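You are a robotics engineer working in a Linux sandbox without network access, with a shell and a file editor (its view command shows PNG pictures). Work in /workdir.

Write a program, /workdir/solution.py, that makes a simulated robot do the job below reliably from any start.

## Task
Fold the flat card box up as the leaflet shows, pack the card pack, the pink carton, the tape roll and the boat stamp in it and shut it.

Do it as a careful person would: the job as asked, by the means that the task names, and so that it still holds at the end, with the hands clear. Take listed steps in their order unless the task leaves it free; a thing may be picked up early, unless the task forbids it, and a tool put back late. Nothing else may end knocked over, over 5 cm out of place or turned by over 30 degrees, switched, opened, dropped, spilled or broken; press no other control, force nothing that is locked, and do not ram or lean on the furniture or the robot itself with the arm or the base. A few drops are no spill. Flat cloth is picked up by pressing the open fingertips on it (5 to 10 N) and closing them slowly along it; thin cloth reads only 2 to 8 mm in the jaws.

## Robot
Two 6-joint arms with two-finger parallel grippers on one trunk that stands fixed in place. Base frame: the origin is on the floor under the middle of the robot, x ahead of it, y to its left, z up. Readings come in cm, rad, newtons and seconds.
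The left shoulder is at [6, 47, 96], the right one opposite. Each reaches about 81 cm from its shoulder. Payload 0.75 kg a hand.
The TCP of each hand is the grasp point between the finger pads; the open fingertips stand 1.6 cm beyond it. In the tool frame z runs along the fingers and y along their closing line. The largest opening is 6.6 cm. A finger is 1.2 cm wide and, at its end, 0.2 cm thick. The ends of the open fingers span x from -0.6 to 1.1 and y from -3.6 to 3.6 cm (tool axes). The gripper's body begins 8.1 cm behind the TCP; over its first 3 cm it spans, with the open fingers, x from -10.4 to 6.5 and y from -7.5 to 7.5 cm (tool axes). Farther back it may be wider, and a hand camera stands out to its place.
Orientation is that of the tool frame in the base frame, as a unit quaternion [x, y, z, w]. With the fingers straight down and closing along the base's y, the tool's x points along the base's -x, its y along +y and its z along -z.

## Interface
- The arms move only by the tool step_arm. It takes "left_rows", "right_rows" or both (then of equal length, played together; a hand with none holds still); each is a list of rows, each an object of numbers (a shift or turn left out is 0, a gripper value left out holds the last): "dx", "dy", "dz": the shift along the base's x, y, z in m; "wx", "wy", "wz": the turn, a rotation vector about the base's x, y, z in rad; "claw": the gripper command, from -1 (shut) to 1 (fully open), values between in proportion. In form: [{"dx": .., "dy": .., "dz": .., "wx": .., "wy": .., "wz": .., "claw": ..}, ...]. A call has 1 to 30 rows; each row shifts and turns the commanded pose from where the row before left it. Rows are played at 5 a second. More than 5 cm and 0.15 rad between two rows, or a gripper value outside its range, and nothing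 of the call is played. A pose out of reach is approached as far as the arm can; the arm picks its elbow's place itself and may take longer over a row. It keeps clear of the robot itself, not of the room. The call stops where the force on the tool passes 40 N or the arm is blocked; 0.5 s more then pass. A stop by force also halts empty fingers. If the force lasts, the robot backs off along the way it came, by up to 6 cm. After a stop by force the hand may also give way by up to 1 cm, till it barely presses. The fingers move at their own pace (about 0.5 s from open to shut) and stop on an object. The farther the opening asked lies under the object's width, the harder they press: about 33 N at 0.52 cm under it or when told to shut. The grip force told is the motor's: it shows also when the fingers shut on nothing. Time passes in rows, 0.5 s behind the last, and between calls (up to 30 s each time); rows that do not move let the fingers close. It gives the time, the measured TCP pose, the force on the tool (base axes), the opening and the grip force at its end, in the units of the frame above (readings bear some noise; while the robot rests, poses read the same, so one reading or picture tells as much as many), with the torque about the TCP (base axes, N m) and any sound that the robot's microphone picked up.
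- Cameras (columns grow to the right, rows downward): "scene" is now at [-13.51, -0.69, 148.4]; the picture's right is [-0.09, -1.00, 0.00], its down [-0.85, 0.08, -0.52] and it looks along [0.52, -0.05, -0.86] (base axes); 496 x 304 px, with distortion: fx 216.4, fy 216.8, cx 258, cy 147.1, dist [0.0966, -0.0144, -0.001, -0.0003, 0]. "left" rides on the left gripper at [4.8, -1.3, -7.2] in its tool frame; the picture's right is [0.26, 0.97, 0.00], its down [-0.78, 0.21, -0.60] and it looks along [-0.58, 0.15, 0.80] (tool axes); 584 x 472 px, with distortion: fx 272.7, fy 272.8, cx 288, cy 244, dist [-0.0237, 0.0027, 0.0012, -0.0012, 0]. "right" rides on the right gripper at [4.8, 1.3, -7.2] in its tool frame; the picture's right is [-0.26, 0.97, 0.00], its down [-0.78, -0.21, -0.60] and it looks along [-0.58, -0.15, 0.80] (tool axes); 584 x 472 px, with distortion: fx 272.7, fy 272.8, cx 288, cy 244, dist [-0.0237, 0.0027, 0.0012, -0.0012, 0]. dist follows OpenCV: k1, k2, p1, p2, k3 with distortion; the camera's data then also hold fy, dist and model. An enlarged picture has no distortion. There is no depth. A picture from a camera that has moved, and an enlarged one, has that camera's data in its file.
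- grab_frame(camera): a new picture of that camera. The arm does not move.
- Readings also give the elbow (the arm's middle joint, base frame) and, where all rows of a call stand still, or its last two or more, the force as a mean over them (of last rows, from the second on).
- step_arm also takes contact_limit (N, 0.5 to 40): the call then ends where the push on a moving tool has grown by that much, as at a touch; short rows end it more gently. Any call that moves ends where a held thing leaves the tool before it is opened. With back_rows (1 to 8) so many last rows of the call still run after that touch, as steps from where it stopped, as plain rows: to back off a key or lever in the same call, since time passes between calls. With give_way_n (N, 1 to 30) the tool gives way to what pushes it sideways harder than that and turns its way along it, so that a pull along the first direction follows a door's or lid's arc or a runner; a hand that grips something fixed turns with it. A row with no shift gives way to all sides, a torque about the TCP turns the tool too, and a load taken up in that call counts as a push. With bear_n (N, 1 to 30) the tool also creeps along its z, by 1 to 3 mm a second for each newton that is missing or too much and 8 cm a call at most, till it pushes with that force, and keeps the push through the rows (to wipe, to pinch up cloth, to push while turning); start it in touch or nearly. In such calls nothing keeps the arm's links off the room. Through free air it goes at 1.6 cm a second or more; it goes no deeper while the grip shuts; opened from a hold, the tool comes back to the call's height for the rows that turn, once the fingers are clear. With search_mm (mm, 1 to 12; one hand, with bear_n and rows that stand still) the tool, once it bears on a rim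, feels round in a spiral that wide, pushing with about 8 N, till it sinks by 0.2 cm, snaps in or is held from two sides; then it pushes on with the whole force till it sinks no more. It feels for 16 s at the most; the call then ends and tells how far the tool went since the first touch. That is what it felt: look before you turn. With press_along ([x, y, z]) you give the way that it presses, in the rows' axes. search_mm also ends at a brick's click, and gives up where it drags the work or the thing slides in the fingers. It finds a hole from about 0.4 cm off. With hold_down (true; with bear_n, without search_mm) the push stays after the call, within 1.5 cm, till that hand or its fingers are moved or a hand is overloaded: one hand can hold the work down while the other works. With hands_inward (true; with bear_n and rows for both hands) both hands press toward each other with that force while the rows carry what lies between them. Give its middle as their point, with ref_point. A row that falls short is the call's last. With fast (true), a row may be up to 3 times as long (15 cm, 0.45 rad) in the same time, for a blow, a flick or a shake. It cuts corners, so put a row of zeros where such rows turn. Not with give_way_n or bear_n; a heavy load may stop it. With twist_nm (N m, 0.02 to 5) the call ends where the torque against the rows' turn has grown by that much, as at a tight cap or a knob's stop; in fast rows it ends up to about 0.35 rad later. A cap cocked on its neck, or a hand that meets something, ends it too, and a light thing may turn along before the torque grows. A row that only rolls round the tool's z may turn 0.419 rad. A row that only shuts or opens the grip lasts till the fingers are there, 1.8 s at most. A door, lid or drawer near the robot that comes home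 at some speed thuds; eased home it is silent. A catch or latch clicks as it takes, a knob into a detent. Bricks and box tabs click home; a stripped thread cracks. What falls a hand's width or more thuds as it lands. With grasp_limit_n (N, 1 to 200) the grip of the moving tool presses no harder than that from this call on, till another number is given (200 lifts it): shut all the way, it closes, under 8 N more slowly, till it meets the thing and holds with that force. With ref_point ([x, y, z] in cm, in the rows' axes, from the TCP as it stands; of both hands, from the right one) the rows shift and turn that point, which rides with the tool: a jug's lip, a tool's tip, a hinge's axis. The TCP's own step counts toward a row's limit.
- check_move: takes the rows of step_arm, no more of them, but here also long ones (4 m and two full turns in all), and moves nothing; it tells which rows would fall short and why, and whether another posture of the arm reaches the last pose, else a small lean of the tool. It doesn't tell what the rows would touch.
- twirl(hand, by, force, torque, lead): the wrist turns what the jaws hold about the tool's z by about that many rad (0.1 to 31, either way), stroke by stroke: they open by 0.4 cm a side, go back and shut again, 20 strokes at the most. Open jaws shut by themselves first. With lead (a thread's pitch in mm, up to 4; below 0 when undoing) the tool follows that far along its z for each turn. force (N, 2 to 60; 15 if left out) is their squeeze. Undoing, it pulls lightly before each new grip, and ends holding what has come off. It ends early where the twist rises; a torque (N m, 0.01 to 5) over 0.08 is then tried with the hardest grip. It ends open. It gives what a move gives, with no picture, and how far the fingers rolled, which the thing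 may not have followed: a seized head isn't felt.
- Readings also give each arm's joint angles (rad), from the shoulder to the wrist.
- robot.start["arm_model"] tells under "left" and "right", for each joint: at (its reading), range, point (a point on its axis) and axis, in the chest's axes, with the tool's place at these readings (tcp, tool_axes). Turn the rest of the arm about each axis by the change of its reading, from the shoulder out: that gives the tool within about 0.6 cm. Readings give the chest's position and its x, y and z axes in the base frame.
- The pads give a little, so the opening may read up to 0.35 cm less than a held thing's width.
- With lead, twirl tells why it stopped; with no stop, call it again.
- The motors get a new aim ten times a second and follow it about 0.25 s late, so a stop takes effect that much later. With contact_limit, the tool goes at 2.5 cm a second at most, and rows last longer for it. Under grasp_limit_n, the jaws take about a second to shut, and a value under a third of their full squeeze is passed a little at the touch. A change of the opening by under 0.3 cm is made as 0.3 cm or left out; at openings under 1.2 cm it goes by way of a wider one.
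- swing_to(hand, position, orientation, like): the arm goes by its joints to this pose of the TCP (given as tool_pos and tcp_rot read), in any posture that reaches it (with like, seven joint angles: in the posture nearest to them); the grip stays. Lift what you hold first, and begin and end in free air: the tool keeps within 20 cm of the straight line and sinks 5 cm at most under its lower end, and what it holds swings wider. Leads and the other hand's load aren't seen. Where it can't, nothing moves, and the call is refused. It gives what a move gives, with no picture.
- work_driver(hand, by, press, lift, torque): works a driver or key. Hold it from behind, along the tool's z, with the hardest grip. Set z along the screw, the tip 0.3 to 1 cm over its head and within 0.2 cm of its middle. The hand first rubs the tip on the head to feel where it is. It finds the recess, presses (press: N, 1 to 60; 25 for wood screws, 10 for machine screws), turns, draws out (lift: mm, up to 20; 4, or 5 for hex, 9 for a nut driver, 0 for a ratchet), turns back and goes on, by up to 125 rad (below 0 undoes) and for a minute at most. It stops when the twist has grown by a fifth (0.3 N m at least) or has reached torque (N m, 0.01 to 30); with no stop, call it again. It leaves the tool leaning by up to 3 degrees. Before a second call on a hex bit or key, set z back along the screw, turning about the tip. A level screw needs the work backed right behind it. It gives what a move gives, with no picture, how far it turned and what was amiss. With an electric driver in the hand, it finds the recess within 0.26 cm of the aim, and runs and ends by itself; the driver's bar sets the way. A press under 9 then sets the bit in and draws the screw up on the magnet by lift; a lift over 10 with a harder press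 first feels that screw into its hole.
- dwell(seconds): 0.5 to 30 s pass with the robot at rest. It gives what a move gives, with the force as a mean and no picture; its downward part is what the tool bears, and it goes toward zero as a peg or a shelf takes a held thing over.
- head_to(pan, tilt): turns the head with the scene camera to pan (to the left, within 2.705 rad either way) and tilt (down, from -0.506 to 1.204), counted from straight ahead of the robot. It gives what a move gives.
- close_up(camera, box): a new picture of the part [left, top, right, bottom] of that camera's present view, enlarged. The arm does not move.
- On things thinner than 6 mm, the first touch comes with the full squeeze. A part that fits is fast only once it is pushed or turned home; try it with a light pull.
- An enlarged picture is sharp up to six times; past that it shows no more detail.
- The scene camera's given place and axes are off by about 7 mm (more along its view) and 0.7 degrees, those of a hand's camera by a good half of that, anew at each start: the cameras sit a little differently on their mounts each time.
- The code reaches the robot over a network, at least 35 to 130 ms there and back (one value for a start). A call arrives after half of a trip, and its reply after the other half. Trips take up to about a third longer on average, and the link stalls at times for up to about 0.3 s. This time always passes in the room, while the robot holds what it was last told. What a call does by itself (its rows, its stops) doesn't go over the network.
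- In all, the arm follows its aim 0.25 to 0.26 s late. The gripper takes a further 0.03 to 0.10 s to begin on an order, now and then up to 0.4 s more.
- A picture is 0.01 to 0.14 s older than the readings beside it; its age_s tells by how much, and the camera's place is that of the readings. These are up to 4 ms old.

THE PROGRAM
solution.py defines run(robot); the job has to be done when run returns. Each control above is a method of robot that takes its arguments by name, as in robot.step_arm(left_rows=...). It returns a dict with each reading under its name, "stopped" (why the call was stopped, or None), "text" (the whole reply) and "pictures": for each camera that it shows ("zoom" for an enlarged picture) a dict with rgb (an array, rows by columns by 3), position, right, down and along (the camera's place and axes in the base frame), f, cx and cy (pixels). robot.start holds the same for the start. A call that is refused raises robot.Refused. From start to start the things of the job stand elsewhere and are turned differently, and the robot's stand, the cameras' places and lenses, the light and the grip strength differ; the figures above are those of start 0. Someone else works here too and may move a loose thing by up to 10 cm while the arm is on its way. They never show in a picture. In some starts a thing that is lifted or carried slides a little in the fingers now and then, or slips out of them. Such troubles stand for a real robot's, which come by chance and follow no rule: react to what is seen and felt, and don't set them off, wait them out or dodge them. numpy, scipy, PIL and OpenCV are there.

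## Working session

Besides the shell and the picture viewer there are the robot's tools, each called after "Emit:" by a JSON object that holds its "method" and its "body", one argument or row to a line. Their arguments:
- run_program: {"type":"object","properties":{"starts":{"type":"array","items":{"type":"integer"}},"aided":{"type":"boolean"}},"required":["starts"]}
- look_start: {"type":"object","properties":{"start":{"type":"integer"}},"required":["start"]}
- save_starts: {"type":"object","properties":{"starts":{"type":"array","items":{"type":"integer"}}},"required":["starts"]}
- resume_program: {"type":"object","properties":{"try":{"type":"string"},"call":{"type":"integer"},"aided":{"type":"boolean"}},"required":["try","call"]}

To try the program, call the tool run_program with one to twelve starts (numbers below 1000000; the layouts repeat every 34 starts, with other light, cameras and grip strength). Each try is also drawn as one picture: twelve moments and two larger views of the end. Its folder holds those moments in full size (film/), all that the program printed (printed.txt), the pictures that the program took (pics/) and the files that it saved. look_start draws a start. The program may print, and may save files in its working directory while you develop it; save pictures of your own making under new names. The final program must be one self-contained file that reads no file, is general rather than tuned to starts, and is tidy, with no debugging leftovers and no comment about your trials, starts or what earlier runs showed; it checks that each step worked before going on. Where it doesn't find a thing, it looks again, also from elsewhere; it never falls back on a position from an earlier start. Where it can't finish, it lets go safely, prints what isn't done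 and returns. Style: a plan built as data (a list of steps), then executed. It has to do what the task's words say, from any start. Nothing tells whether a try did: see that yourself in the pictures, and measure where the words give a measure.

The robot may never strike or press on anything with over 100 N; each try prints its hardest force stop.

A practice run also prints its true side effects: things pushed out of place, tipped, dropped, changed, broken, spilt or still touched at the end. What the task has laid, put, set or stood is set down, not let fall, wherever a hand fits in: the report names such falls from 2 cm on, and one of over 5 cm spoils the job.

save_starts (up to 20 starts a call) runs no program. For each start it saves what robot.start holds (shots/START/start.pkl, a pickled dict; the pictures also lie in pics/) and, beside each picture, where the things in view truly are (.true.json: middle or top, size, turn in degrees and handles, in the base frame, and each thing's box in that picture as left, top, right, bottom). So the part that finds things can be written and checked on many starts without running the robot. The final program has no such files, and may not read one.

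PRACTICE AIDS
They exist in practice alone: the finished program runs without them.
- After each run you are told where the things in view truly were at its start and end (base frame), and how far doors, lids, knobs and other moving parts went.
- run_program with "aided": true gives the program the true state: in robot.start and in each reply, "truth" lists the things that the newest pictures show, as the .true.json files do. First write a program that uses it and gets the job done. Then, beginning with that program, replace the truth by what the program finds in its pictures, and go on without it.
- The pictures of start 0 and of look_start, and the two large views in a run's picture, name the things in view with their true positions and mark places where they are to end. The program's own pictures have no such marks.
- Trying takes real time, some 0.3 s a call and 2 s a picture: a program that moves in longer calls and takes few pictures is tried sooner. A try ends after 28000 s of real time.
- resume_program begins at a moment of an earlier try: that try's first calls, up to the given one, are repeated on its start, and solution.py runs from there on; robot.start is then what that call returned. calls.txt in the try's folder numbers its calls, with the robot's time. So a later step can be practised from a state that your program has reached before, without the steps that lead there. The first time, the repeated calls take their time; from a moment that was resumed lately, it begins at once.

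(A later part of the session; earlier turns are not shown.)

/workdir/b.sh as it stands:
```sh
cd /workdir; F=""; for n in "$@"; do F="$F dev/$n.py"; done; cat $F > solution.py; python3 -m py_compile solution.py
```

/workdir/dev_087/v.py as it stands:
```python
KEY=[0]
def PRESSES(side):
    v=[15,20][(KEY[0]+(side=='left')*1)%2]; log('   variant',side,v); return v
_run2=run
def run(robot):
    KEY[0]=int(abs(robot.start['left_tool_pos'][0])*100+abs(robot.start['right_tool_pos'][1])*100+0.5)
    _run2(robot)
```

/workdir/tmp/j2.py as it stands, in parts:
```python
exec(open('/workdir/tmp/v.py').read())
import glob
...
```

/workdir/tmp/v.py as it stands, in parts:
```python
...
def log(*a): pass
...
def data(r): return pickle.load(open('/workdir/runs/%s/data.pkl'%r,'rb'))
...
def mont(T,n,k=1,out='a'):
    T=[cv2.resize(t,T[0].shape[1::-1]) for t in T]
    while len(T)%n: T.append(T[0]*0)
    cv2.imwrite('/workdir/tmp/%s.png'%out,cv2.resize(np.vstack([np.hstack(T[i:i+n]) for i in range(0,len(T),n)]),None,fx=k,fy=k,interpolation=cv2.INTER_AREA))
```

```bash
cd /workdir && for s in 159 160 161 162 163 164 165 166 167 168 169 170; do echo "== $s"; grep -A14 DROP runs/089_start$s/log.txt | grep -v -E "confirm|board|STEP|cost|dev drop|KEY" | cut -c1-125 | head -8; done
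```

```text
== 159
  DROP 864 card pack 0.3 [10.48 -5.27  3.56] 39
  look 874 0.65 [34.7  1.5] -9 err [0.5 0. ] -0 
   good 876 card pack 0.76 [ 30.  -15.2  74. ] 222 err [-14.3  -9.8  -2.9] -26
   good 877 card pack 0.76 [ 30.  -15.2  74. ] 222 err [-14.3  -9.8  -2.9] -26
   good 879 card pack 0.76 [ 30.  -15.2  74. ] 222 err [-14.3  -9.8  -2.9] -26
   good 883 card pack 0.76 [ 30.  -15.2  74. ] 222 err [-14.3  -9.8  -2.9] -26
   options [(0.0, 'right', (90, 0, -1, 0))] -17.706462767074463
   good 888 card pack 0.46 [ 28.9 -16.6  74. ] 210 err [-15.4 -11.2  -2.9] -38
== 160
  DROP 986 boat stamp -2.8 [ 5.81 -4.13  2.16] 40
  look 995 0.71 [34.8  1.6] -23 err [ 0.2 -0.1] 1 
   good 997 boat stamp 0.65 [43.9  3.3 74.3] 153 err [ 5.4  7.8 -1.2] -4
   good 998 boat stamp 0.75 [36.8 16.9 74. ] 225 err [-1.7 21.4 -1.5] -22
   good 1000 boat stamp 0.75 [36.8 16.9 74. ] 225 err [-1.7 21.4 -1.5] -22
   good 1004 boat stamp 0.80 [33. 15. 74.] 225 err [-5.5 19.5 -1.5] -22
   options [(0.1, 'left', (0, -10, -1, 0))] -15.598347359261894
   good 1010 boat stamp 0.64 [33.3 14.1 74. ] 213 err [-5.2 18.6 -1.5] -34
== 161
  DROP 985 tape roll 0.5 [  6.42 -10.62   0.66] 180
  look 995 0.69 [34.5  0.9] -11 err [-0.5 -0. ] -0 
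   good 997 tape roll 0.83 [ 38.  -10.8  74. ] 0 err [-0.7  0.   0. ] 28
   options [(0.42, 'left', (30, -30, 1, 0)), (0.02, 'right', (0, 0, 1, 0))] -9.154408822919116
   good 1001 tape roll 0.91 [ 38.2 -10.8  74. ] 0 err [-0.5  0.   0. ] 28
   good 1001 tape roll 0.33 [36.6 -9.3 74. ] 0 err [-2.1  1.5  0. ] 28
  TROUBLE the box has moved
  look 1031 0.71 [34.2  5.3] -3 err [-0.5 -0.1] -0 
== 162
  DROP 1078 boat stamp 1.5 [ 0.34 -9.53  1.26] 90
  look 1087 0.66 [34.6  2.7] -12 err [ 0.6 -0.1] -0 
   good 1089 boat stamp 0.66 [42.3 -6.9 74. ] 237 err [ 9.4 -0.2 -0.6] -28
   good 1090 boat stamp 0.73 [33.3 17.7 74. ] 237 err [ 0.4 24.4 -0.6] -28
   good 1092 boat stamp 0.73 [33.3 17.7 74. ] 237 err [ 0.4 24.4 -0.6] -28
   good 1096 boat stamp 0.73 [33.3 17.7 74. ] 237 err [ 0.4 24.4 -0.6] -28
   options [(0.53, 'left', (0, -20, -1, 0))] -17.309026439178012
   good 1102 boat stamp 0.44 [31.9 17.3 74. ] 237 err [-1.  24.  -0.6] -28
== 163
  DROP 1006 boat stamp 0.9 [-19.17 -30.34 -72.04] 24
  look 1015 0.68 [35.1  2.2] -7 err [0.1 0.1] -0 
   good 1017 boat stamp 0.68 [51.1 -7.  74. ] 213 err [87.6 20.6 74. ] -8
   good 1018 boat stamp 0.70 [35.6 22.5 74. ] 249 err [72.1 50.1 74. ] 28
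   good 1020 boat stamp 0.70 [35.6 22.5 74. ] 249 err [72.1 50.1 74. ] 28
   good 1024 boat stamp 0.74 [29.3 14.1 74. ] 222 err [65.8 41.7 74. ] 1
   options [(0.0, 'left', (0, 0, -1, 0))] -17.14829640144142
   good 1030 boat stamp 0.60 [30.7 13.1 74. ] 210 err [67.2 40.7 74. ] -11
== 164
  DROP 920 tape roll 0.5 [  5.59 -10.92   0.66] 180
  look 930 0.69 [34.9  1.5] -10 err [ 0.3 -0.2] 0 
   good 932 tape roll 0.84 [ 38.7 -10.3  74. ] 0 err [ 0.2 -0.1  0. ] 42
   options [(0.41, 'left', (30, -30, 1, 0)), (0.1, 'right', (0, 0, 1, 0))] -8.354727896422332
   good 936 tape roll 0.91 [ 38.7 -10.4  74. ] 0 err [ 0.2 -0.2  0. ] 42
   good 936 tape roll 0.37 [37.2 -8.9 74. ] 0 err [-1.3  1.3  0. ] 42
  look 962 0.69 [34.9  1.5] -10 err [ 0.2 -0.2] 0 
   good 964 tape roll 0.83 [38.3 -1.1 74.3] 0 err [ 0.1 -0.1 -0. ] -36
== 165
  DROP 987 pink carton 1.1 [15.03 -3.9   0.66] 180
  look 996 0.70 [34.1  1.4] -10 err [-0.2  0. ] 0 
   good 998 pink carton 0.76 [47.9 -4.9 74. ] 159 err [-0.3  0.1  0. ] 1
   good 999 pink carton 0.76 [47.9 -4.9 74. ] 159 err [-0.3  0.1  0. ] 1
   good 1001 pink carton 0.76 [47.9 -4.9 74. ] 159 err [-0.3  0.1  0. ] 1
   good 1005 pink carton 0.78 [48.1 -4.9 74. ] 159 err [-0.1  0.1  0. ] 1
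   options [(0.8, 'left', (90, 30, -1, 0)), (0.21, 'right', (0, -20, 1, 0))] 1.897316280854156
   good 1010 pink carton 0.78 [48.  -4.9 74. ] 159 err [-0.2  0.1  0. ] 1
== 166
  DROP 1160 tape roll 2.3 [ 5.67 -9.01  0.66] 0
  look 1170 0.67 [38.3  3.6] -10 err [-0.4 -0.1] -0 
   good 1172 tape roll 0.85 [42.  -6.4 74. ] 0 err [-0.3 -0.1  0. ] -10
   options [(0.32, 'left', (30, -30, 1, 0)), (0.2, 'right', (0, 20, 1, 0))] -3.2294697127265266
   good 1176 tape roll 0.87 [42.  -6.4 74. ] 0 err [-0.3 -0.1  0. ] -10
   good 1176 tape roll 0.41 [41.8 -6.3 74. ] 0 err [-0.5  0.   0. ] -10
  look 1199 0.67 [38.3  3.6] -10 err [-0.4 -0.1] -0 
   good 1201 tape roll 0.83 [42.1  1.3 74.3] 0 err [-0.4 -0.1 -0. ] -1
== 167
  DROP 917 pink carton 2.7 [11.42 -4.52  1.66] 35
  look 926 0.68 [34.  2.] -8 err [-0.6  0.2] 0 
   good 928 pink carton 0.61 [ 34.9 -34.6  74. ] 228 err [ -9.9 -30.6  -1. ] -33
   good 929 pink carton 0.61 [ 34.9 -34.6  74. ] 228 err [ -9.9 -30.6  -1. ] -33
   good 931 pink carton 0.61 [ 34.9 -34.6  74. ] 228 err [ -9.9 -30.6  -1. ] -33
   good 935 pink carton 0.61 [ 34.9 -34.6  74. ] 228 err [ -9.9 -30.6  -1. ] -33
   options [(0.23, 'right', (0, -20, 1, 0))] -25.905841590630537
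   good 940 pink carton 0.35 [ 36.2 -33.1  74. ] 240 err [ -8.6 -29.1  -1. ] -21
== 168
  DROP 883 pink carton -1.7 [6.66 1.57 2.06] 42
  look 893 0.66 [34.8  2.3] -14 err [-0.1  0.1] 1 
   good 895 pink carton 0.82 [41.7  2.7 74.3] 351 err [ 0.1  0.5 -1.1] 6
   options [(0.14, 'left', (90, 0, 1, 0)), (0.48, 'right', (0, 20, 1, 0))] -0.6143662133495198
   good 899 pink carton 0.84 [41.4  2.6 74.3] 348 err [-0.2  0.4 -1.1] 3
   good 899 pink carton 0.73 [41.7  2.6 74.3] 354 err [ 0.1  0.4 -1.1] 9
  look 924 0.68 [34.8  2.5] -14 err [-0.2  0.2] -0 
   good 926 pink carton 0.64 [39.8  5.9 74.3] 75 err [-0.3  0.3 -0. ] 2
== 169
  DROP 897 pink carton -1.2 [2.87 0.88 0.96] 180
  look 906 0.67 [35.3  1.6] -10 err [ 0.1 -0.2] -1 
   good 908 pink carton 0.76 [38.4  2.  74.3] 162 err [ 0.1 -0.  -0. ] -4
   good 909 pink carton 0.76 [38.4  2.  74.3] 162 err [ 0.1 -0.  -0. ] -4
   good 911 pink carton 0.76 [38.4  2.  74.3] 162 err [ 0.1 -0.  -0. ] -4
   good 915 pink carton 0.78 [38.5  2.  74.3] 165 err [ 0.2  0.  -0. ] -1
   options [(0.03, 'left', (0, 0, 1, 0)), (0.25, 'right', (0, -20, 1, 0))] -1.8730508324983433
   good 921 pink carton 0.76 [38.5  2.  74.3] 165 err [ 0.2  0.  -0. ] -1
== 170
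  DROP 968 boat stamp 0.7 [ 2.3  -8.52  0.66] 180
  look 977 0.69 [35.1  1.5] -16 err [-0.4  0. ] -0 
   good 979 boat stamp 0.66 [47.6 -5.1 74. ] 213 err [12.7  2.2  0. ] 41
   good 980 boat stamp 0.70 [35.2 16.7 74. ] 237 err [ 0.3 24.   0. ] -25
   good 982 boat stamp 0.70 [35.2 16.7 74. ] 237 err [ 0.3 24.   0. ] -25
   good 986 boat stamp 0.79 [31.2 14.5 74. ] 225 err [-3.7 21.8  0. ] -37
   options [(0.1, 'left', (0, -10, -1, 0))] -16.442228397814148
   good 992 boat stamp 0.72 [31.6 13.8 74. ] 213 err [-3.3 21.1  0. ] 41
```

```bash
cd /workdir && cat dev/spot.py dev/room.py; cat > tmp/dr.py <<'E'
exec(open('/workdir/tmp/v.py').read())
import glob,re
T=[]
for f in sorted(glob.glob(f'/workdir/runs/{sys.argv[1]}_start*')):
    m=re.search(r'DROP (\d+)',open(f+'/log.txt').read()); 
    if not m: continue
    n=int(m.group(1)); D=data(os.path.basename(f))
    d=[d for d in D if d['tag']=='look' and d['n']>n][0]
    im=d['views'][0]['rgb'][...,::-1].copy(); im=cv2.resize(im,(390,330),interpolation=cv2.INTER_AREA); cv2.putText(im,f[-3:],(4,18),0,0.6,(0,255,255),2); T.append(im)
mont(T,4)
E
python3 tmp/dr.py 089
```

```text
# ---------------------------------------------------------------- finding the goods by their prints

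def oval(u, v, a, b):
    return [(u + a * np.cos(t), v + b * np.sin(t)) for t in np.arange(0, 2 * np.pi, 0.2)]


def patch(u, v):
    return oblong(u - 0.2, u + 0.2, v - 0.16, v + 0.16)


# the upper faces, as outlines in cm with their colours in parts of the table's grey
PRINTS = {
    "tape roll": [(oval(0, 0, 2, 2), (0.5, 1.2, 1.2)), (oval(0, 0, 1.3, 1.3), (0.8, 0.62, 0.42))],
    "pink carton": [(oblong(-2, 2, -2, 2), (1.9, 1.2, 1.4)), (oval(0, 0.15, 1.27, 1.27), (1.9, 1.55, 1.35))]
                   + [(patch(u, v), (0.7, 0.5, 0.5)) for u, v in ((-0.37, 1.3), (-1.02, -0.78), (1.02, -0.78))],
    "card pack": [(oblong(-3.5, 3.5, -2.5, 2.5), (2.0, 1.95, 1.9)), (oblong(-3.15, 3.15, 0.6, 2.15), (1.75, 1.75, 1.75)),
                  (oblong(-3.15, 3.15, -0.3, 0.6), (1.37, 1.34, 1.16)), (oblong(-3.15, 3.15, -2.15, -0.3), (1.07, 1.06, 0.7)),
                  (oval(0.75, -1.4, 2.2, 0.42), (1.35, 1.44, 1.5)), (oblong(-3.0, -1.3, -1.7, -0.4), (0.6, 0.6, 0.45))],
    "boat stamp": [(oblong(-1.8, 1.8, -1.4, 1.4), (1.8, 1.5, 1.15)), (oblong(-1.25, 1.25, -1.1, -0.45), (1.35, 1.09, 0.8)),
                   (oblong(-0.7, 0.7, -0.72, -0.33), (0.55, 0.5, 0.45)), (oblong(-0.04, 0.04, -0.33, 0.95), (1.0, 0.85, 0.7))],
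}


WOOD = np.array([1.75, 1.4, 1.0], np.float32)


def tint(colours):
    """Colours on a scale on which more light only adds a constant, and wood is neutral."""
    return np.log((colours + 0.2) / (WOOD + 0.2)).astype(np.float32)


def painted(name, yaw, step):
    """A thing's upper face as a picture from above, its mean brightness taken off, and the weight of each pixel."""
    fine, half = 0.04, int(np.hypot(*GOODS[name][0][:2]) / 2 / step) + 2
    size = int(round((2 * half + 1) * step / fine))
    image = np.zeros((size, size, 4), np.float32)
    for outline, colour in PRINTS[name]:
        corners = np.array(outline) @ about(UP, yaw)[:2, :2].T
        cv2.fillPoly(image, [np.int32(np.round((corners[:, ::-1] / fine + (size - 1) / 2) * 16))], (*colour, 1), shift=4)
    image = cv2.resize(cv2.GaussianBlur(image, (0, 0), 0.1 / fine), (2 * half + 1,) * 2, interpolation=cv2.INTER_AREA)
    face, weight = tint(image[..., :3] / np.maximum(image[..., 3:], 0.01)), np.clip(image[..., 3] * 4 - 3, 0, 1)
    weight /= weight.sum()
    return face - (face.mean(2) * weight).sum(), weight


def match_print(view, name, top, half, step, yaws):
    """How well (up to 1), where and at which yaw a thing's print shows in the level square about `top`."""
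    cells = grid(top, half + 4.5, step, top[2])
    footprint = step * view.f / np.linalg.norm(top - view.position)
    image = tint(pick(cv2.GaussianBlur(view.rgb, (0, 0), 0.4 * footprint), view.project(cells)) / view.table)
    planes = np.dstack([image.mean(2), (image ** 2).sum(2), ~open_to(view, cells)]).astype(np.float32)
    outside, best = np.abs(cells - top).max(2) > half, (-np.inf,)
    for yaw in yaws:
        face, weight = painted(name, yaw, step)
        mean, square, hidden = cv2.split(cv2.filter2D(planes, -1, weight))
        shared = sum(cv2.filter2D(image[..., c], -1, face[..., c] * weight) for c in range(3))
        scores = 2 * shared / (square - 3 * mean ** 2 + ((face ** 2).sum(2) * weight).sum()) - hidden / 2 - 9 * outside
        cell = np.unravel_index(scores.argmax(), scores.shape)
        best = max(best, (scores[cell], cells[cell], yaw), key=lambda found: found[0])
    return best


def sighted(view, good, half=1.5, turns=range(-12, 13, 3)):
    """A thing's exact place near where it is thought to be, and how well it shows there."""
    rise = UP * good.size[2]
    score, top, yaw = match_print(view, good.name, good.foot + rise, half, 0.08, good.yaw + np.array(turns if "roll" not in good.name else [0]))
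    return score, Good(good.name, top - rise, yaw)


def search_good(view, name, around, board, box):
    """Look for a thing over a wide square; it lies on the board, in the box or on the table."""
    height = GOODS[name][0][2]
    _, top, yaw = match_print(view, name, np.r_[around[:2], TABLE + BOARD + height], 20, 0.2, range(0, 1 if "roll" in name else 360, 12))
    if np.any(np.abs((top - board.foot) @ about(UP, board.yaw))[:2] > np.array(board.size[:2]) / 2):
        top += (top - view.position) * (BOARD - CARD * (beyond_walls(box, top) < 0)) / (view.position - top)[2]
    return sighted(view, Good(name, top - UP * height, yaw), 0.8)


def search_board(view, around, half, yaws):
    """The board is told by its warm colour and, since strong light washes that out, by its brightness."""
    cells = grid(around, half + 15, 0.25, TABLE + BOARD * 0.6)
    rgb, warm = (pick(image, view.project(cells)) for image in (view.rgb, view.warm))
    bright = np.clip(1.5 * (rgb.sum(2) / view.table.sum() - 1), 0, 0.6)
    evidence = np.clip(3 * (warm + bright) - 1.5, -1, 1) * open_to(view, cells)
    length, width, _ = GOODS_BOARD
    corners = np.c_[oblong(-length / 2, length / 2, -width / 2, width / 2), np.zeros(4)]
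    score, middle, yaw = best_place(evidence, cells, lambda yaw: [corners @ about(UP, yaw).T], yaws, half)
    return score, Good("board", np.r_[middle[:2], TABLE], yaw)


# ---------------------------------------------------------------- the table and what else is on it

def table_edge(view):
    """The table's front edge: the direction into the table, and how far along it the edge lies."""
    tone = np.float32(np.clip(view.rgb.sum(2) / view.table.sum() * 1.3, 0, 1) * np.clip(1.4 - 4 * np.abs(view.warm), 0, 1))
    offsets, best = np.arange(0, 36, 0.1), (-np.inf,)
    for degrees in np.arange(33, 57, 0.5):
        inward = heading(degrees)
        points = offsets[:, None, None] * inward + np.arange(10, 60, 0.5)[:, None] * cross(inward, UP) + UP * TABLE
        pixels = view.project(points)
        shown, tones = open_to(view, points) & (pick(view.warm, pixels) < 0.6), pick(tone, pixels)
        steps = (np.maximum(0, tones[8:] - tones[:-8]) * shown[8:]).sum(1)
        if steps.max() > best[0]:
            best = steps.max(), inward, offsets[steps.argmax() + 4]
    if best[0] < 5:
        raise Trouble("the table's edge is not to be seen")
    return best[1:]


def table_end(view, inward, edge):
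    """How far along its edge the table ends at the room's wall, which is brighter than the shaded end of the top."""
    alongs = np.arange(45, 100, 0.25)
    points = (edge + np.arange(2, 40))[:, None, None] * inward + alongs[:, None] * cross(inward, UP) + UP * TABLE
    shade = pick(view.shade, view.project(points))
    steps = np.percentile(shade[:, 12:] - shade[:, :-12], 30, axis=0)
    log('   wall', alongs[steps.argmax()], steps.max())  # dbg
    return alongs[steps.argmax()]


def clutter(view, inward, edge):
    """Points of what lies on the table. The leaflet, large and white, is taken to rise from its rim."""
    cells = grid((55, 15), 50, 0.5, TABLE + 0.9)
    rgb, warm = (pick(image, view.project(cells)) for image in (view.rgb, view.warm))
    shown = open_to(view, cells) & (cells @ inward > edge + 1)
    near = np.linalg.norm(cells[..., :2] - (35, 10), axis=2) < 48
    table = np.percentile(rgb[shown & near & (np.abs(warm) < 0.3)], 60, axis=0)
    white = np.uint8(shown & (rgb > np.minimum(1.3 * table, 245)).all(2))
    coloured = np.uint8(shown & (np.abs(warm) > 0.5) & (rgb.max(2) > 0.6 * table.max()))
    tall = np.zeros_like(white)
    for outline in cv2.findContours(cv2.morphologyEx(white, cv2.MORPH_CLOSE, np.ones((3, 3))), cv2.RETR_EXTERNAL, cv2.CHAIN_APPROX_SIMPLE)[0]:
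        if cv2.contourArea(outline) > 400:
            cv2.fillConvexPoly(tall, cv2.convexHull(outline), 1)
    rise = np.minimum(0.35 * cv2.distanceTransform(tall, cv2.DIST_L2, 3), 20)[..., None]
    points = cells + (view.position - cells) * rise / (view.position[2] - TABLE)
    taken = (tall | cv2.morphologyEx(coloured | white, cv2.MORPH_OPEN, np.ones((4, 4)))) > 0
    return np.vstack([points[::3, ::3][(taken & near)[::3, ::3]], NOWHERE])
```

View /workdir/tmp/a.png

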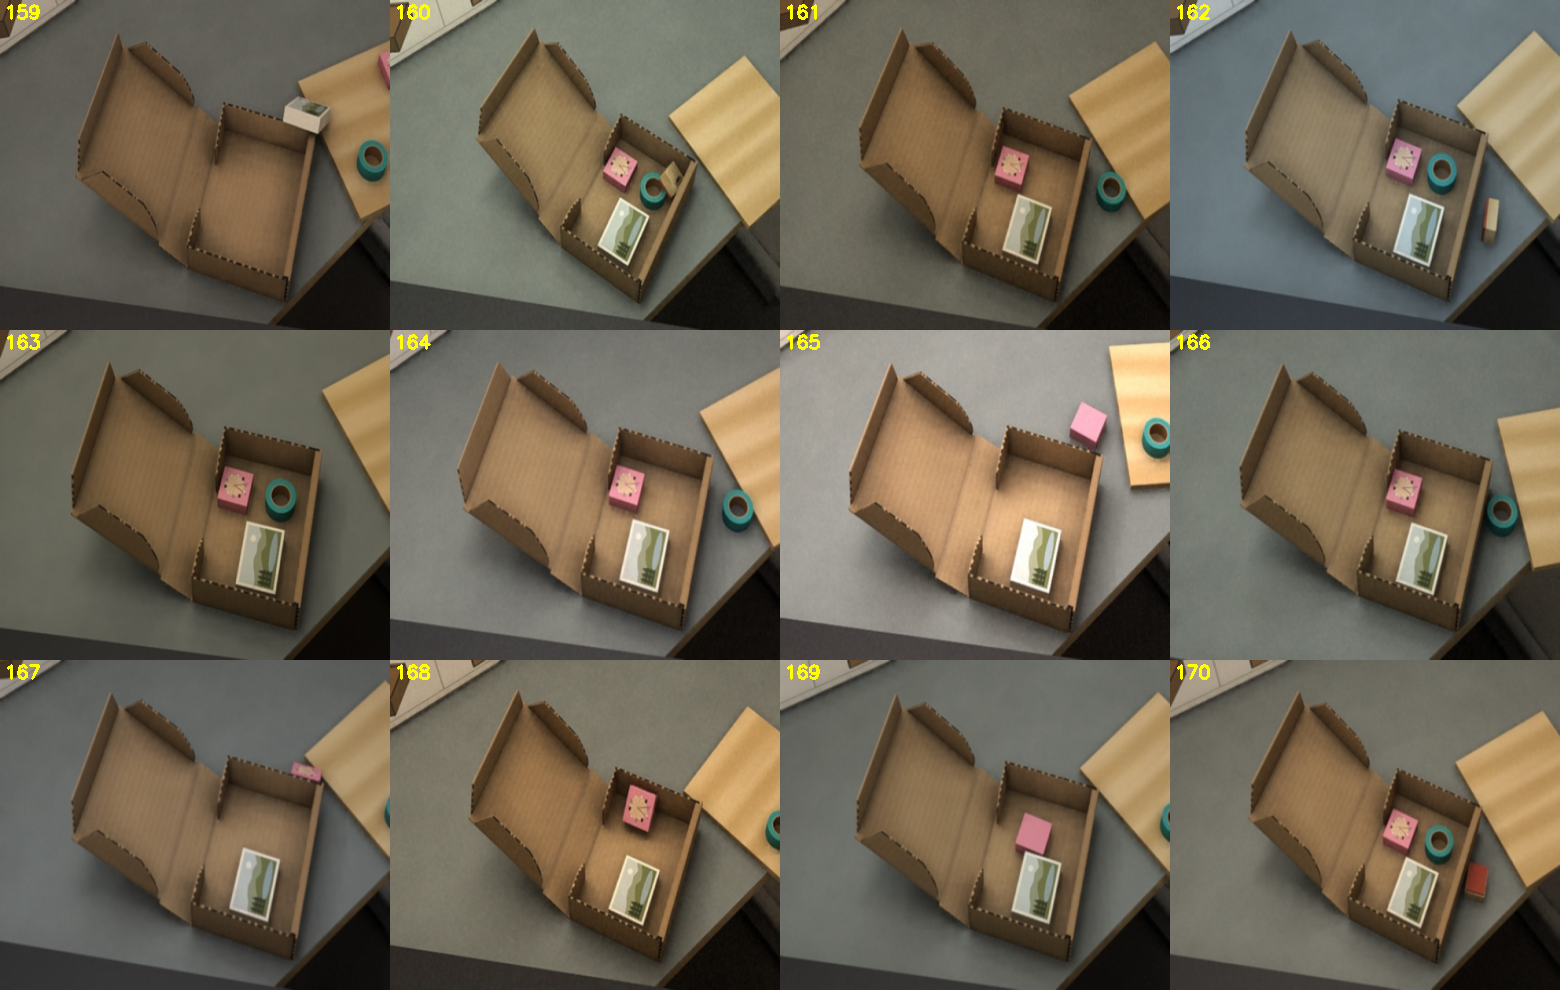

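```bash
cd /workdir && ls dev && wc -l dev/*.py && cat bx.sh bf.sh && diff -rq dev dev_087
```

```text
box.py
cal.py
calib.py
core.py
d.py
dbg.py
e.py
fold.py
head.py
l.py
looks.py
main.py
moves.py
old
pack.py
plan.py
r.py
room.py
sight.py
spot.py
steps.py
v.py
w.py
x.py
y.py
   102 dev/box.py
     1 dev/cal.py
   111 dev/calib.py
   273 dev/core.py
    13 dev/d.py
    68 dev/dbg.py
    18 dev/e.py
   307 dev/fold.py
     6 dev/head.py
     1 dev/l.py
   169 dev/looks.py
   173 dev/main.py
   144 dev/moves.py
    91 dev/pack.py
   182 dev/plan.py
     2 dev/r.py
    48 dev/room.py
   276 dev/sight.py
    90 dev/spot.py
   504 dev/steps.py
     7 dev/v.py
     1 dev/w.py
    78 dev/x.py
    56 dev/y.py
  2721 total
cd /workdir; ./b.sh core box sight calib room pack spot plan fold moves looks steps main dbg "$@"
cd /workdir; for n in head core box sight calib room pack spot plan fold moves looks steps main; do cat dev/$n.py; done | grep -v '# dbg$' > solution.py; python3 -m py_compile solution.py
python3 - <<'P'
import ast,re,collections,builtins
src=open('/workdir/solution.py').read(); t=ast.parse(src)
loads=collections.Counter(); stores=set()
for n in ast.walk(t):
    if isinstance(n,ast.Name): (loads.update([n.id]) if isinstance(n.ctx,ast.Load) else stores.add(n.id))
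    elif isinstance(n,ast.Attribute): (loads.update([n.attr]) if isinstance(n.ctx,ast.Load) else stores.add(n.attr))
    elif isinstance(n,(ast.FunctionDef,ast.ClassDef)): stores.add(n.name)
    elif isinstance(n,ast.arg): stores.add(n.arg)
    elif isinstance(n,ast.alias): stores.add(n.asname or n.name)
    elif isinstance(n,ast.ExceptHandler) and n.name: stores.add(n.name)
print('unused',sorted(s for s in stores if not loads[s]))
print('undefined',sorted({n.id for n in ast.walk(t) if isinstance(n,ast.Name) and n.id not in stores and not hasattr(builtins,n.id)}))
for f in ast.walk(t):
    if isinstance(f,ast.FunctionDef):
        L={n.id for n in ast.walk(f) if isinstance(n,ast.Name) and isinstance(n.ctx,ast.Load)}
        S={n.id for n in ast.walk(f) if isinstance(n,ast.Name) and isinstance(n.ctx,ast.Store)}|{a.arg for a in f.args.args}
        if S-L-{'_','self'}: print(f.name,S-L-{'_'})
print(len(src.split('\n')),'lines, longest',max(map(len,src.split('\n'))))
P
Only in dev: d.py
Files dev/main.py and dev_087/main.py differ
Files dev/r.py and dev_087/r.py differ
Files dev/steps.py and dev_087/steps.py differ
```

```bash
cd /workdir && cat dev/pack.py dev/spot.py
```

```text
# ---------------------------------------------------------------- the goods

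BOARD = 0.9                 # thickness of the board on which the goods lie
GOODS_BOARD = (17.0, 19.0, BOARD)
# size; place (u, v) in the box; the jaws' line there, from u; the jaws' possible lines on the thing, from its length
GOODS = {"card pack": ((7.0, 5.0, 1.6), (-3.0, -0.8), 90, (90,)),
         "pink carton": ((4.0, 4.0, 1.6), (4.0, 3.7), 0, (0, 90)),
         "tape roll": ((4.0, 4.0, 1.6), (4.2, -1.9), 0, range(0, 180, 15)),
         "boat stamp": ((3.6, 2.8, 1.7), (-2.8, 4.1), 0, (0,))}


class Good:
    """One of the things to pack: the middle of its underside, and the heading of its length."""

    def __init__(self, name, foot, yaw):
        self.name, self.foot, self.yaw, self.size = name, np.array(foot, float), yaw, GOODS[name][0] if name in GOODS else GOODS_BOARD

    def width(self, line):
        return self.size[line == 90]

    def dots(self):
        """Points of its upper face."""
        length, width, height = self.size
        outline = np.c_[oblong(-length / 2, length / 2, -width / 2, width / 2), np.zeros(4)]
        return self.foot + spread(outline, 1.0) @ about(UP, self.yaw).T + UP * height


def in_place(box, name):
    """The thing as it is to lie in the box."""
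    return Good(name, box.point("floor", *GOODS[name][1], CARD / 2), box.yaw)


def beyond_walls(box, point):
    """How far a point is outside the box's walls, seen from above; below zero inside."""
    u, v, _ = (point - box.middle) @ box.axes
    return max(abs(u) - HALF_U, abs(v) - HALF_V + CARD)


def stowed(box, good):
    """Whether a thing lies in the box and leaves room for the lid's wings and flap."""
    dots = (Good(good.name, good.foot, box.yaw if "roll" in good.name else good.yaw).dots() - box.middle) @ box.axes
    return np.abs(dots[:, 0]).max() < 7.3 and -4.7 < dots[:, 1].min() and dots[:, 1].max() < HALF_V


def take_stroke(good, box):
    """Take a thing by its sides, carry it low over the wall and set it down at its place."""
    place = in_place(box, good.name).foot
    spare = 2.2 if beyond_walls(box, good.foot) > 0 else 1.0

    def make(line, lean, flip, half_turns):
        jaws = heading(good.yaw + line)
        back, slant = cross(jaws, UP), np.sin(np.radians(lean))
        R = leaning(jaws * flip, back * lean)
        hold = UP * (0.35 + 0.8 * abs(slant)) - back * 0.4 * slant
        spin = wrapped(box.yaw + GOODS[good.name][2] - good.yaw - line, 180) + 180 * half_turns

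        def pose(t, height, width):
            F, foot = about(UP, spin * t), good.foot + (place - good.foot) * t
            return at(np.r_[foot[:2], height] + F @ hold, F @ R, width)
        wide, loose, high = min(OPEN, good.width(line) + spare), good.width(line) + 0.6, TABLE + WALL + 1.5
        return [pose(0, high, wide), pose(0, good.foot[2], wide)] + [pose(t, high, good.width(line)) for t in np.linspace(0, 1, 6)] + \
               [pose(1, place[2], loose), pose(1, high, loose)]
    return make


def take_settings(good, box):
    """Jaws that would come down on a wall of the box cost much."""
    def on_wall(line):
        tips = [good.foot + side * heading(good.yaw + line) * (good.width(line) / 2 + 0.6) for side in (1, -1)]
        return max(0, 1 - min(abs(beyond_walls(box, tip)) for tip in tips))
    return [(on_wall(line) / 2 + abs(lean) / 100 + abs(half_turns) / 10, (line, lean, flip, half_turns))
            for line in GOODS[good.name][3] for lean in (0, 10, -10, 20, -20, 30, -30, 38, -38) for flip in (1, -1) for half_turns in (-1, 0, 1)]


def drag_stroke(hand, good, shift, spin):
    """Both fingertips bear on a thing's top and draw it along and round, leaning as the reach needs."""
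    def make(u, v, width, more, flip):
        tops = {t: good.foot + shift * t + about(UP, good.yaw + spin * t) @ (u, v, good.size[2]) for t in np.linspace(0, 1, 8)}
        axes = [(top, natural(hand, top, flip + spin * (t - 0.5), more)) for t, top in tops.items()]
        return [at(top + UP * 0.8 * np.hypot(*R[:2, 2]), R, width) for top, R in axes]
    return make


def drag_settings(good, shift, spin):
    """Fingers that bear beside a thing's middle help to turn it."""
    offsets, widths = ((0,), (good.size[1] - 1.8,)) if good.name in GOODS else ((0, 1.5, -1.5, 3.5, -3.5), (6, 2))
    best = about(UP, -good.yaw) @ cross(shift, UP) * np.clip(spin, -15, 15) * 2 / (shift @ shift + 25)
    return [(np.hypot(u - best[0], v - best[1]) / 15 + (width < 3) / 8 + abs(more) / 100, (u, v, width, more, flip))
            for u in offsets for v in offsets for width in widths for more in (-4, 3, 10) for flip in (0, 180)]


# ---------------------------------------------------------------- finding the goods by their prints

def oval(u, v, a, b):
    return [(u + a * np.cos(t), v + b * np.sin(t)) for t in np.arange(0, 2 * np.pi, 0.2)]


def patch(u, v):
    return oblong(u - 0.2, u + 0.2, v - 0.16, v + 0.16)


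# the upper faces, as outlines in cm with their colours in parts of the table's grey
PRINTS = {
    "tape roll": [(oval(0, 0, 2, 2), (0.5, 1.2, 1.2)), (oval(0, 0, 1.3, 1.3), (0.8, 0.62, 0.42))],
    "pink carton": [(oblong(-2, 2, -2, 2), (1.9, 1.2, 1.4)), (oval(0, 0.15, 1.27, 1.27), (1.9, 1.55, 1.35))]
                   + [(patch(u, v), (0.7, 0.5, 0.5)) for u, v in ((-0.37, 1.3), (-1.02, -0.78), (1.02, -0.78))],
    "card pack": [(oblong(-3.5, 3.5, -2.5, 2.5), (2.0, 1.95, 1.9)), (oblong(-3.15, 3.15, 0.6, 2.15), (1.75, 1.75, 1.75)),
                  (oblong(-3.15, 3.15, -0.3, 0.6), (1.37, 1.34, 1.16)), (oblong(-3.15, 3.15, -2.15, -0.3), (1.07, 1.06, 0.7)),
                  (oval(0.75, -1.4, 2.2, 0.42), (1.35, 1.44, 1.5)), (oblong(-3.0, -1.3, -1.7, -0.4), (0.6, 0.6, 0.45))],
    "boat stamp": [(oblong(-1.8, 1.8, -1.4, 1.4), (1.8, 1.5, 1.15)), (oblong(-1.25, 1.25, -1.1, -0.45), (1.35, 1.09, 0.8)),
                   (oblong(-0.7, 0.7, -0.72, -0.33), (0.55, 0.5, 0.45)), (oblong(-0.04, 0.04, -0.33, 0.95), (1.0, 0.85, 0.7))],
}


WOOD = np.array([1.75, 1.4, 1.0], np.float32)


def tint(colours):
    """Colours on a scale on which more light only adds a constant, and wood is neutral."""
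    return np.log((colours + 0.2) / (WOOD + 0.2)).astype(np.float32)


def painted(name, yaw, step):
    """A thing's upper face as a picture from above, its mean brightness taken off, and the weight of each pixel."""
    fine, half = 0.04, int(np.hypot(*GOODS[name][0][:2]) / 2 / step) + 2
    size = int(round((2 * half + 1) * step / fine))
    image = np.zeros((size, size, 4), np.float32)
    for outline, colour in PRINTS[name]:
        corners = np.array(outline) @ about(UP, yaw)[:2, :2].T
        cv2.fillPoly(image, [np.int32(np.round((corners[:, ::-1] / fine + (size - 1) / 2) * 16))], (*colour, 1), shift=4)
    image = cv2.resize(cv2.GaussianBlur(image, (0, 0), 0.1 / fine), (2 * half + 1,) * 2, interpolation=cv2.INTER_AREA)
    face, weight = tint(image[..., :3] / np.maximum(image[..., 3:], 0.01)), np.clip(image[..., 3] * 4 - 3, 0, 1)
    weight /= weight.sum()
    return face - (face.mean(2) * weight).sum(), weight


def match_print(view, name, top, half, step, yaws):
    """How well (up to 1), where and at which yaw a thing's print shows in the level square about `top`."""
    cells = grid(top, half + 4.5, step, top[2])
    footprint = step * view.f / np.linalg.norm(top - view.position)
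    image = tint(pick(cv2.GaussianBlur(view.rgb, (0, 0), 0.4 * footprint), view.project(cells)) / view.table)
    planes = np.dstack([image.mean(2), (image ** 2).sum(2), ~open_to(view, cells)]).astype(np.float32)
    outside, best = np.abs(cells - top).max(2) > half, (-np.inf,)
    for yaw in yaws:
        face, weight = painted(name, yaw, step)
        mean, square, hidden = cv2.split(cv2.filter2D(planes, -1, weight))
        shared = sum(cv2.filter2D(image[..., c], -1, face[..., c] * weight) for c in range(3))
        scores = 2 * shared / (square - 3 * mean ** 2 + ((face ** 2).sum(2) * weight).sum()) - hidden / 2 - 9 * outside
        cell = np.unravel_index(scores.argmax(), scores.shape)
        best = max(best, (scores[cell], cells[cell], yaw), key=lambda found: found[0])
    return best


def sighted(view, good, half=1.5, turns=range(-12, 13, 3)):
    """A thing's exact place near where it is thought to be, and how well it shows there."""
    rise = UP * good.size[2]
    score, top, yaw = match_print(view, good.name, good.foot + rise, half, 0.08, good.yaw + np.array(turns if "roll" not in good.name else [0]))
    return score, Good(good.name, top - rise, yaw)


def search_good(view, name, around, board, box):
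    """Look for a thing over a wide square; it lies on the board, in the box or on the table."""
    height = GOODS[name][0][2]
    _, top, yaw = match_print(view, name, np.r_[around[:2], TABLE + BOARD + height], 20, 0.2, range(0, 1 if "roll" in name else 360, 12))
    if np.any(np.abs((top - board.foot) @ about(UP, board.yaw))[:2] > np.array(board.size[:2]) / 2):
        top += (top - view.position) * (BOARD - CARD * (beyond_walls(box, top) < 0)) / (view.position - top)[2]
    return sighted(view, Good(name, top - UP * height, yaw), 0.8)


def search_board(view, around, half, yaws):
    """The board is told by its warm colour and, since strong light washes that out, by its brightness."""
    cells = grid(around, half + 15, 0.25, TABLE + BOARD * 0.6)
    rgb, warm = (pick(image, view.project(cells)) for image in (view.rgb, view.warm))
    bright = np.clip(1.5 * (rgb.sum(2) / view.table.sum() - 1), 0, 0.6)
    evidence = np.clip(3 * (warm + bright) - 1.5, -1, 1) * open_to(view, cells)
    length, width, _ = GOODS_BOARD
    corners = np.c_[oblong(-length / 2, length / 2, -width / 2, width / 2), np.zeros(4)]
    score, middle, yaw = best_place(evidence, cells, lambda yaw: [corners @ about(UP, yaw).T], yaws, half)
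    return score, Good("board", np.r_[middle[:2], TABLE], yaw)
```

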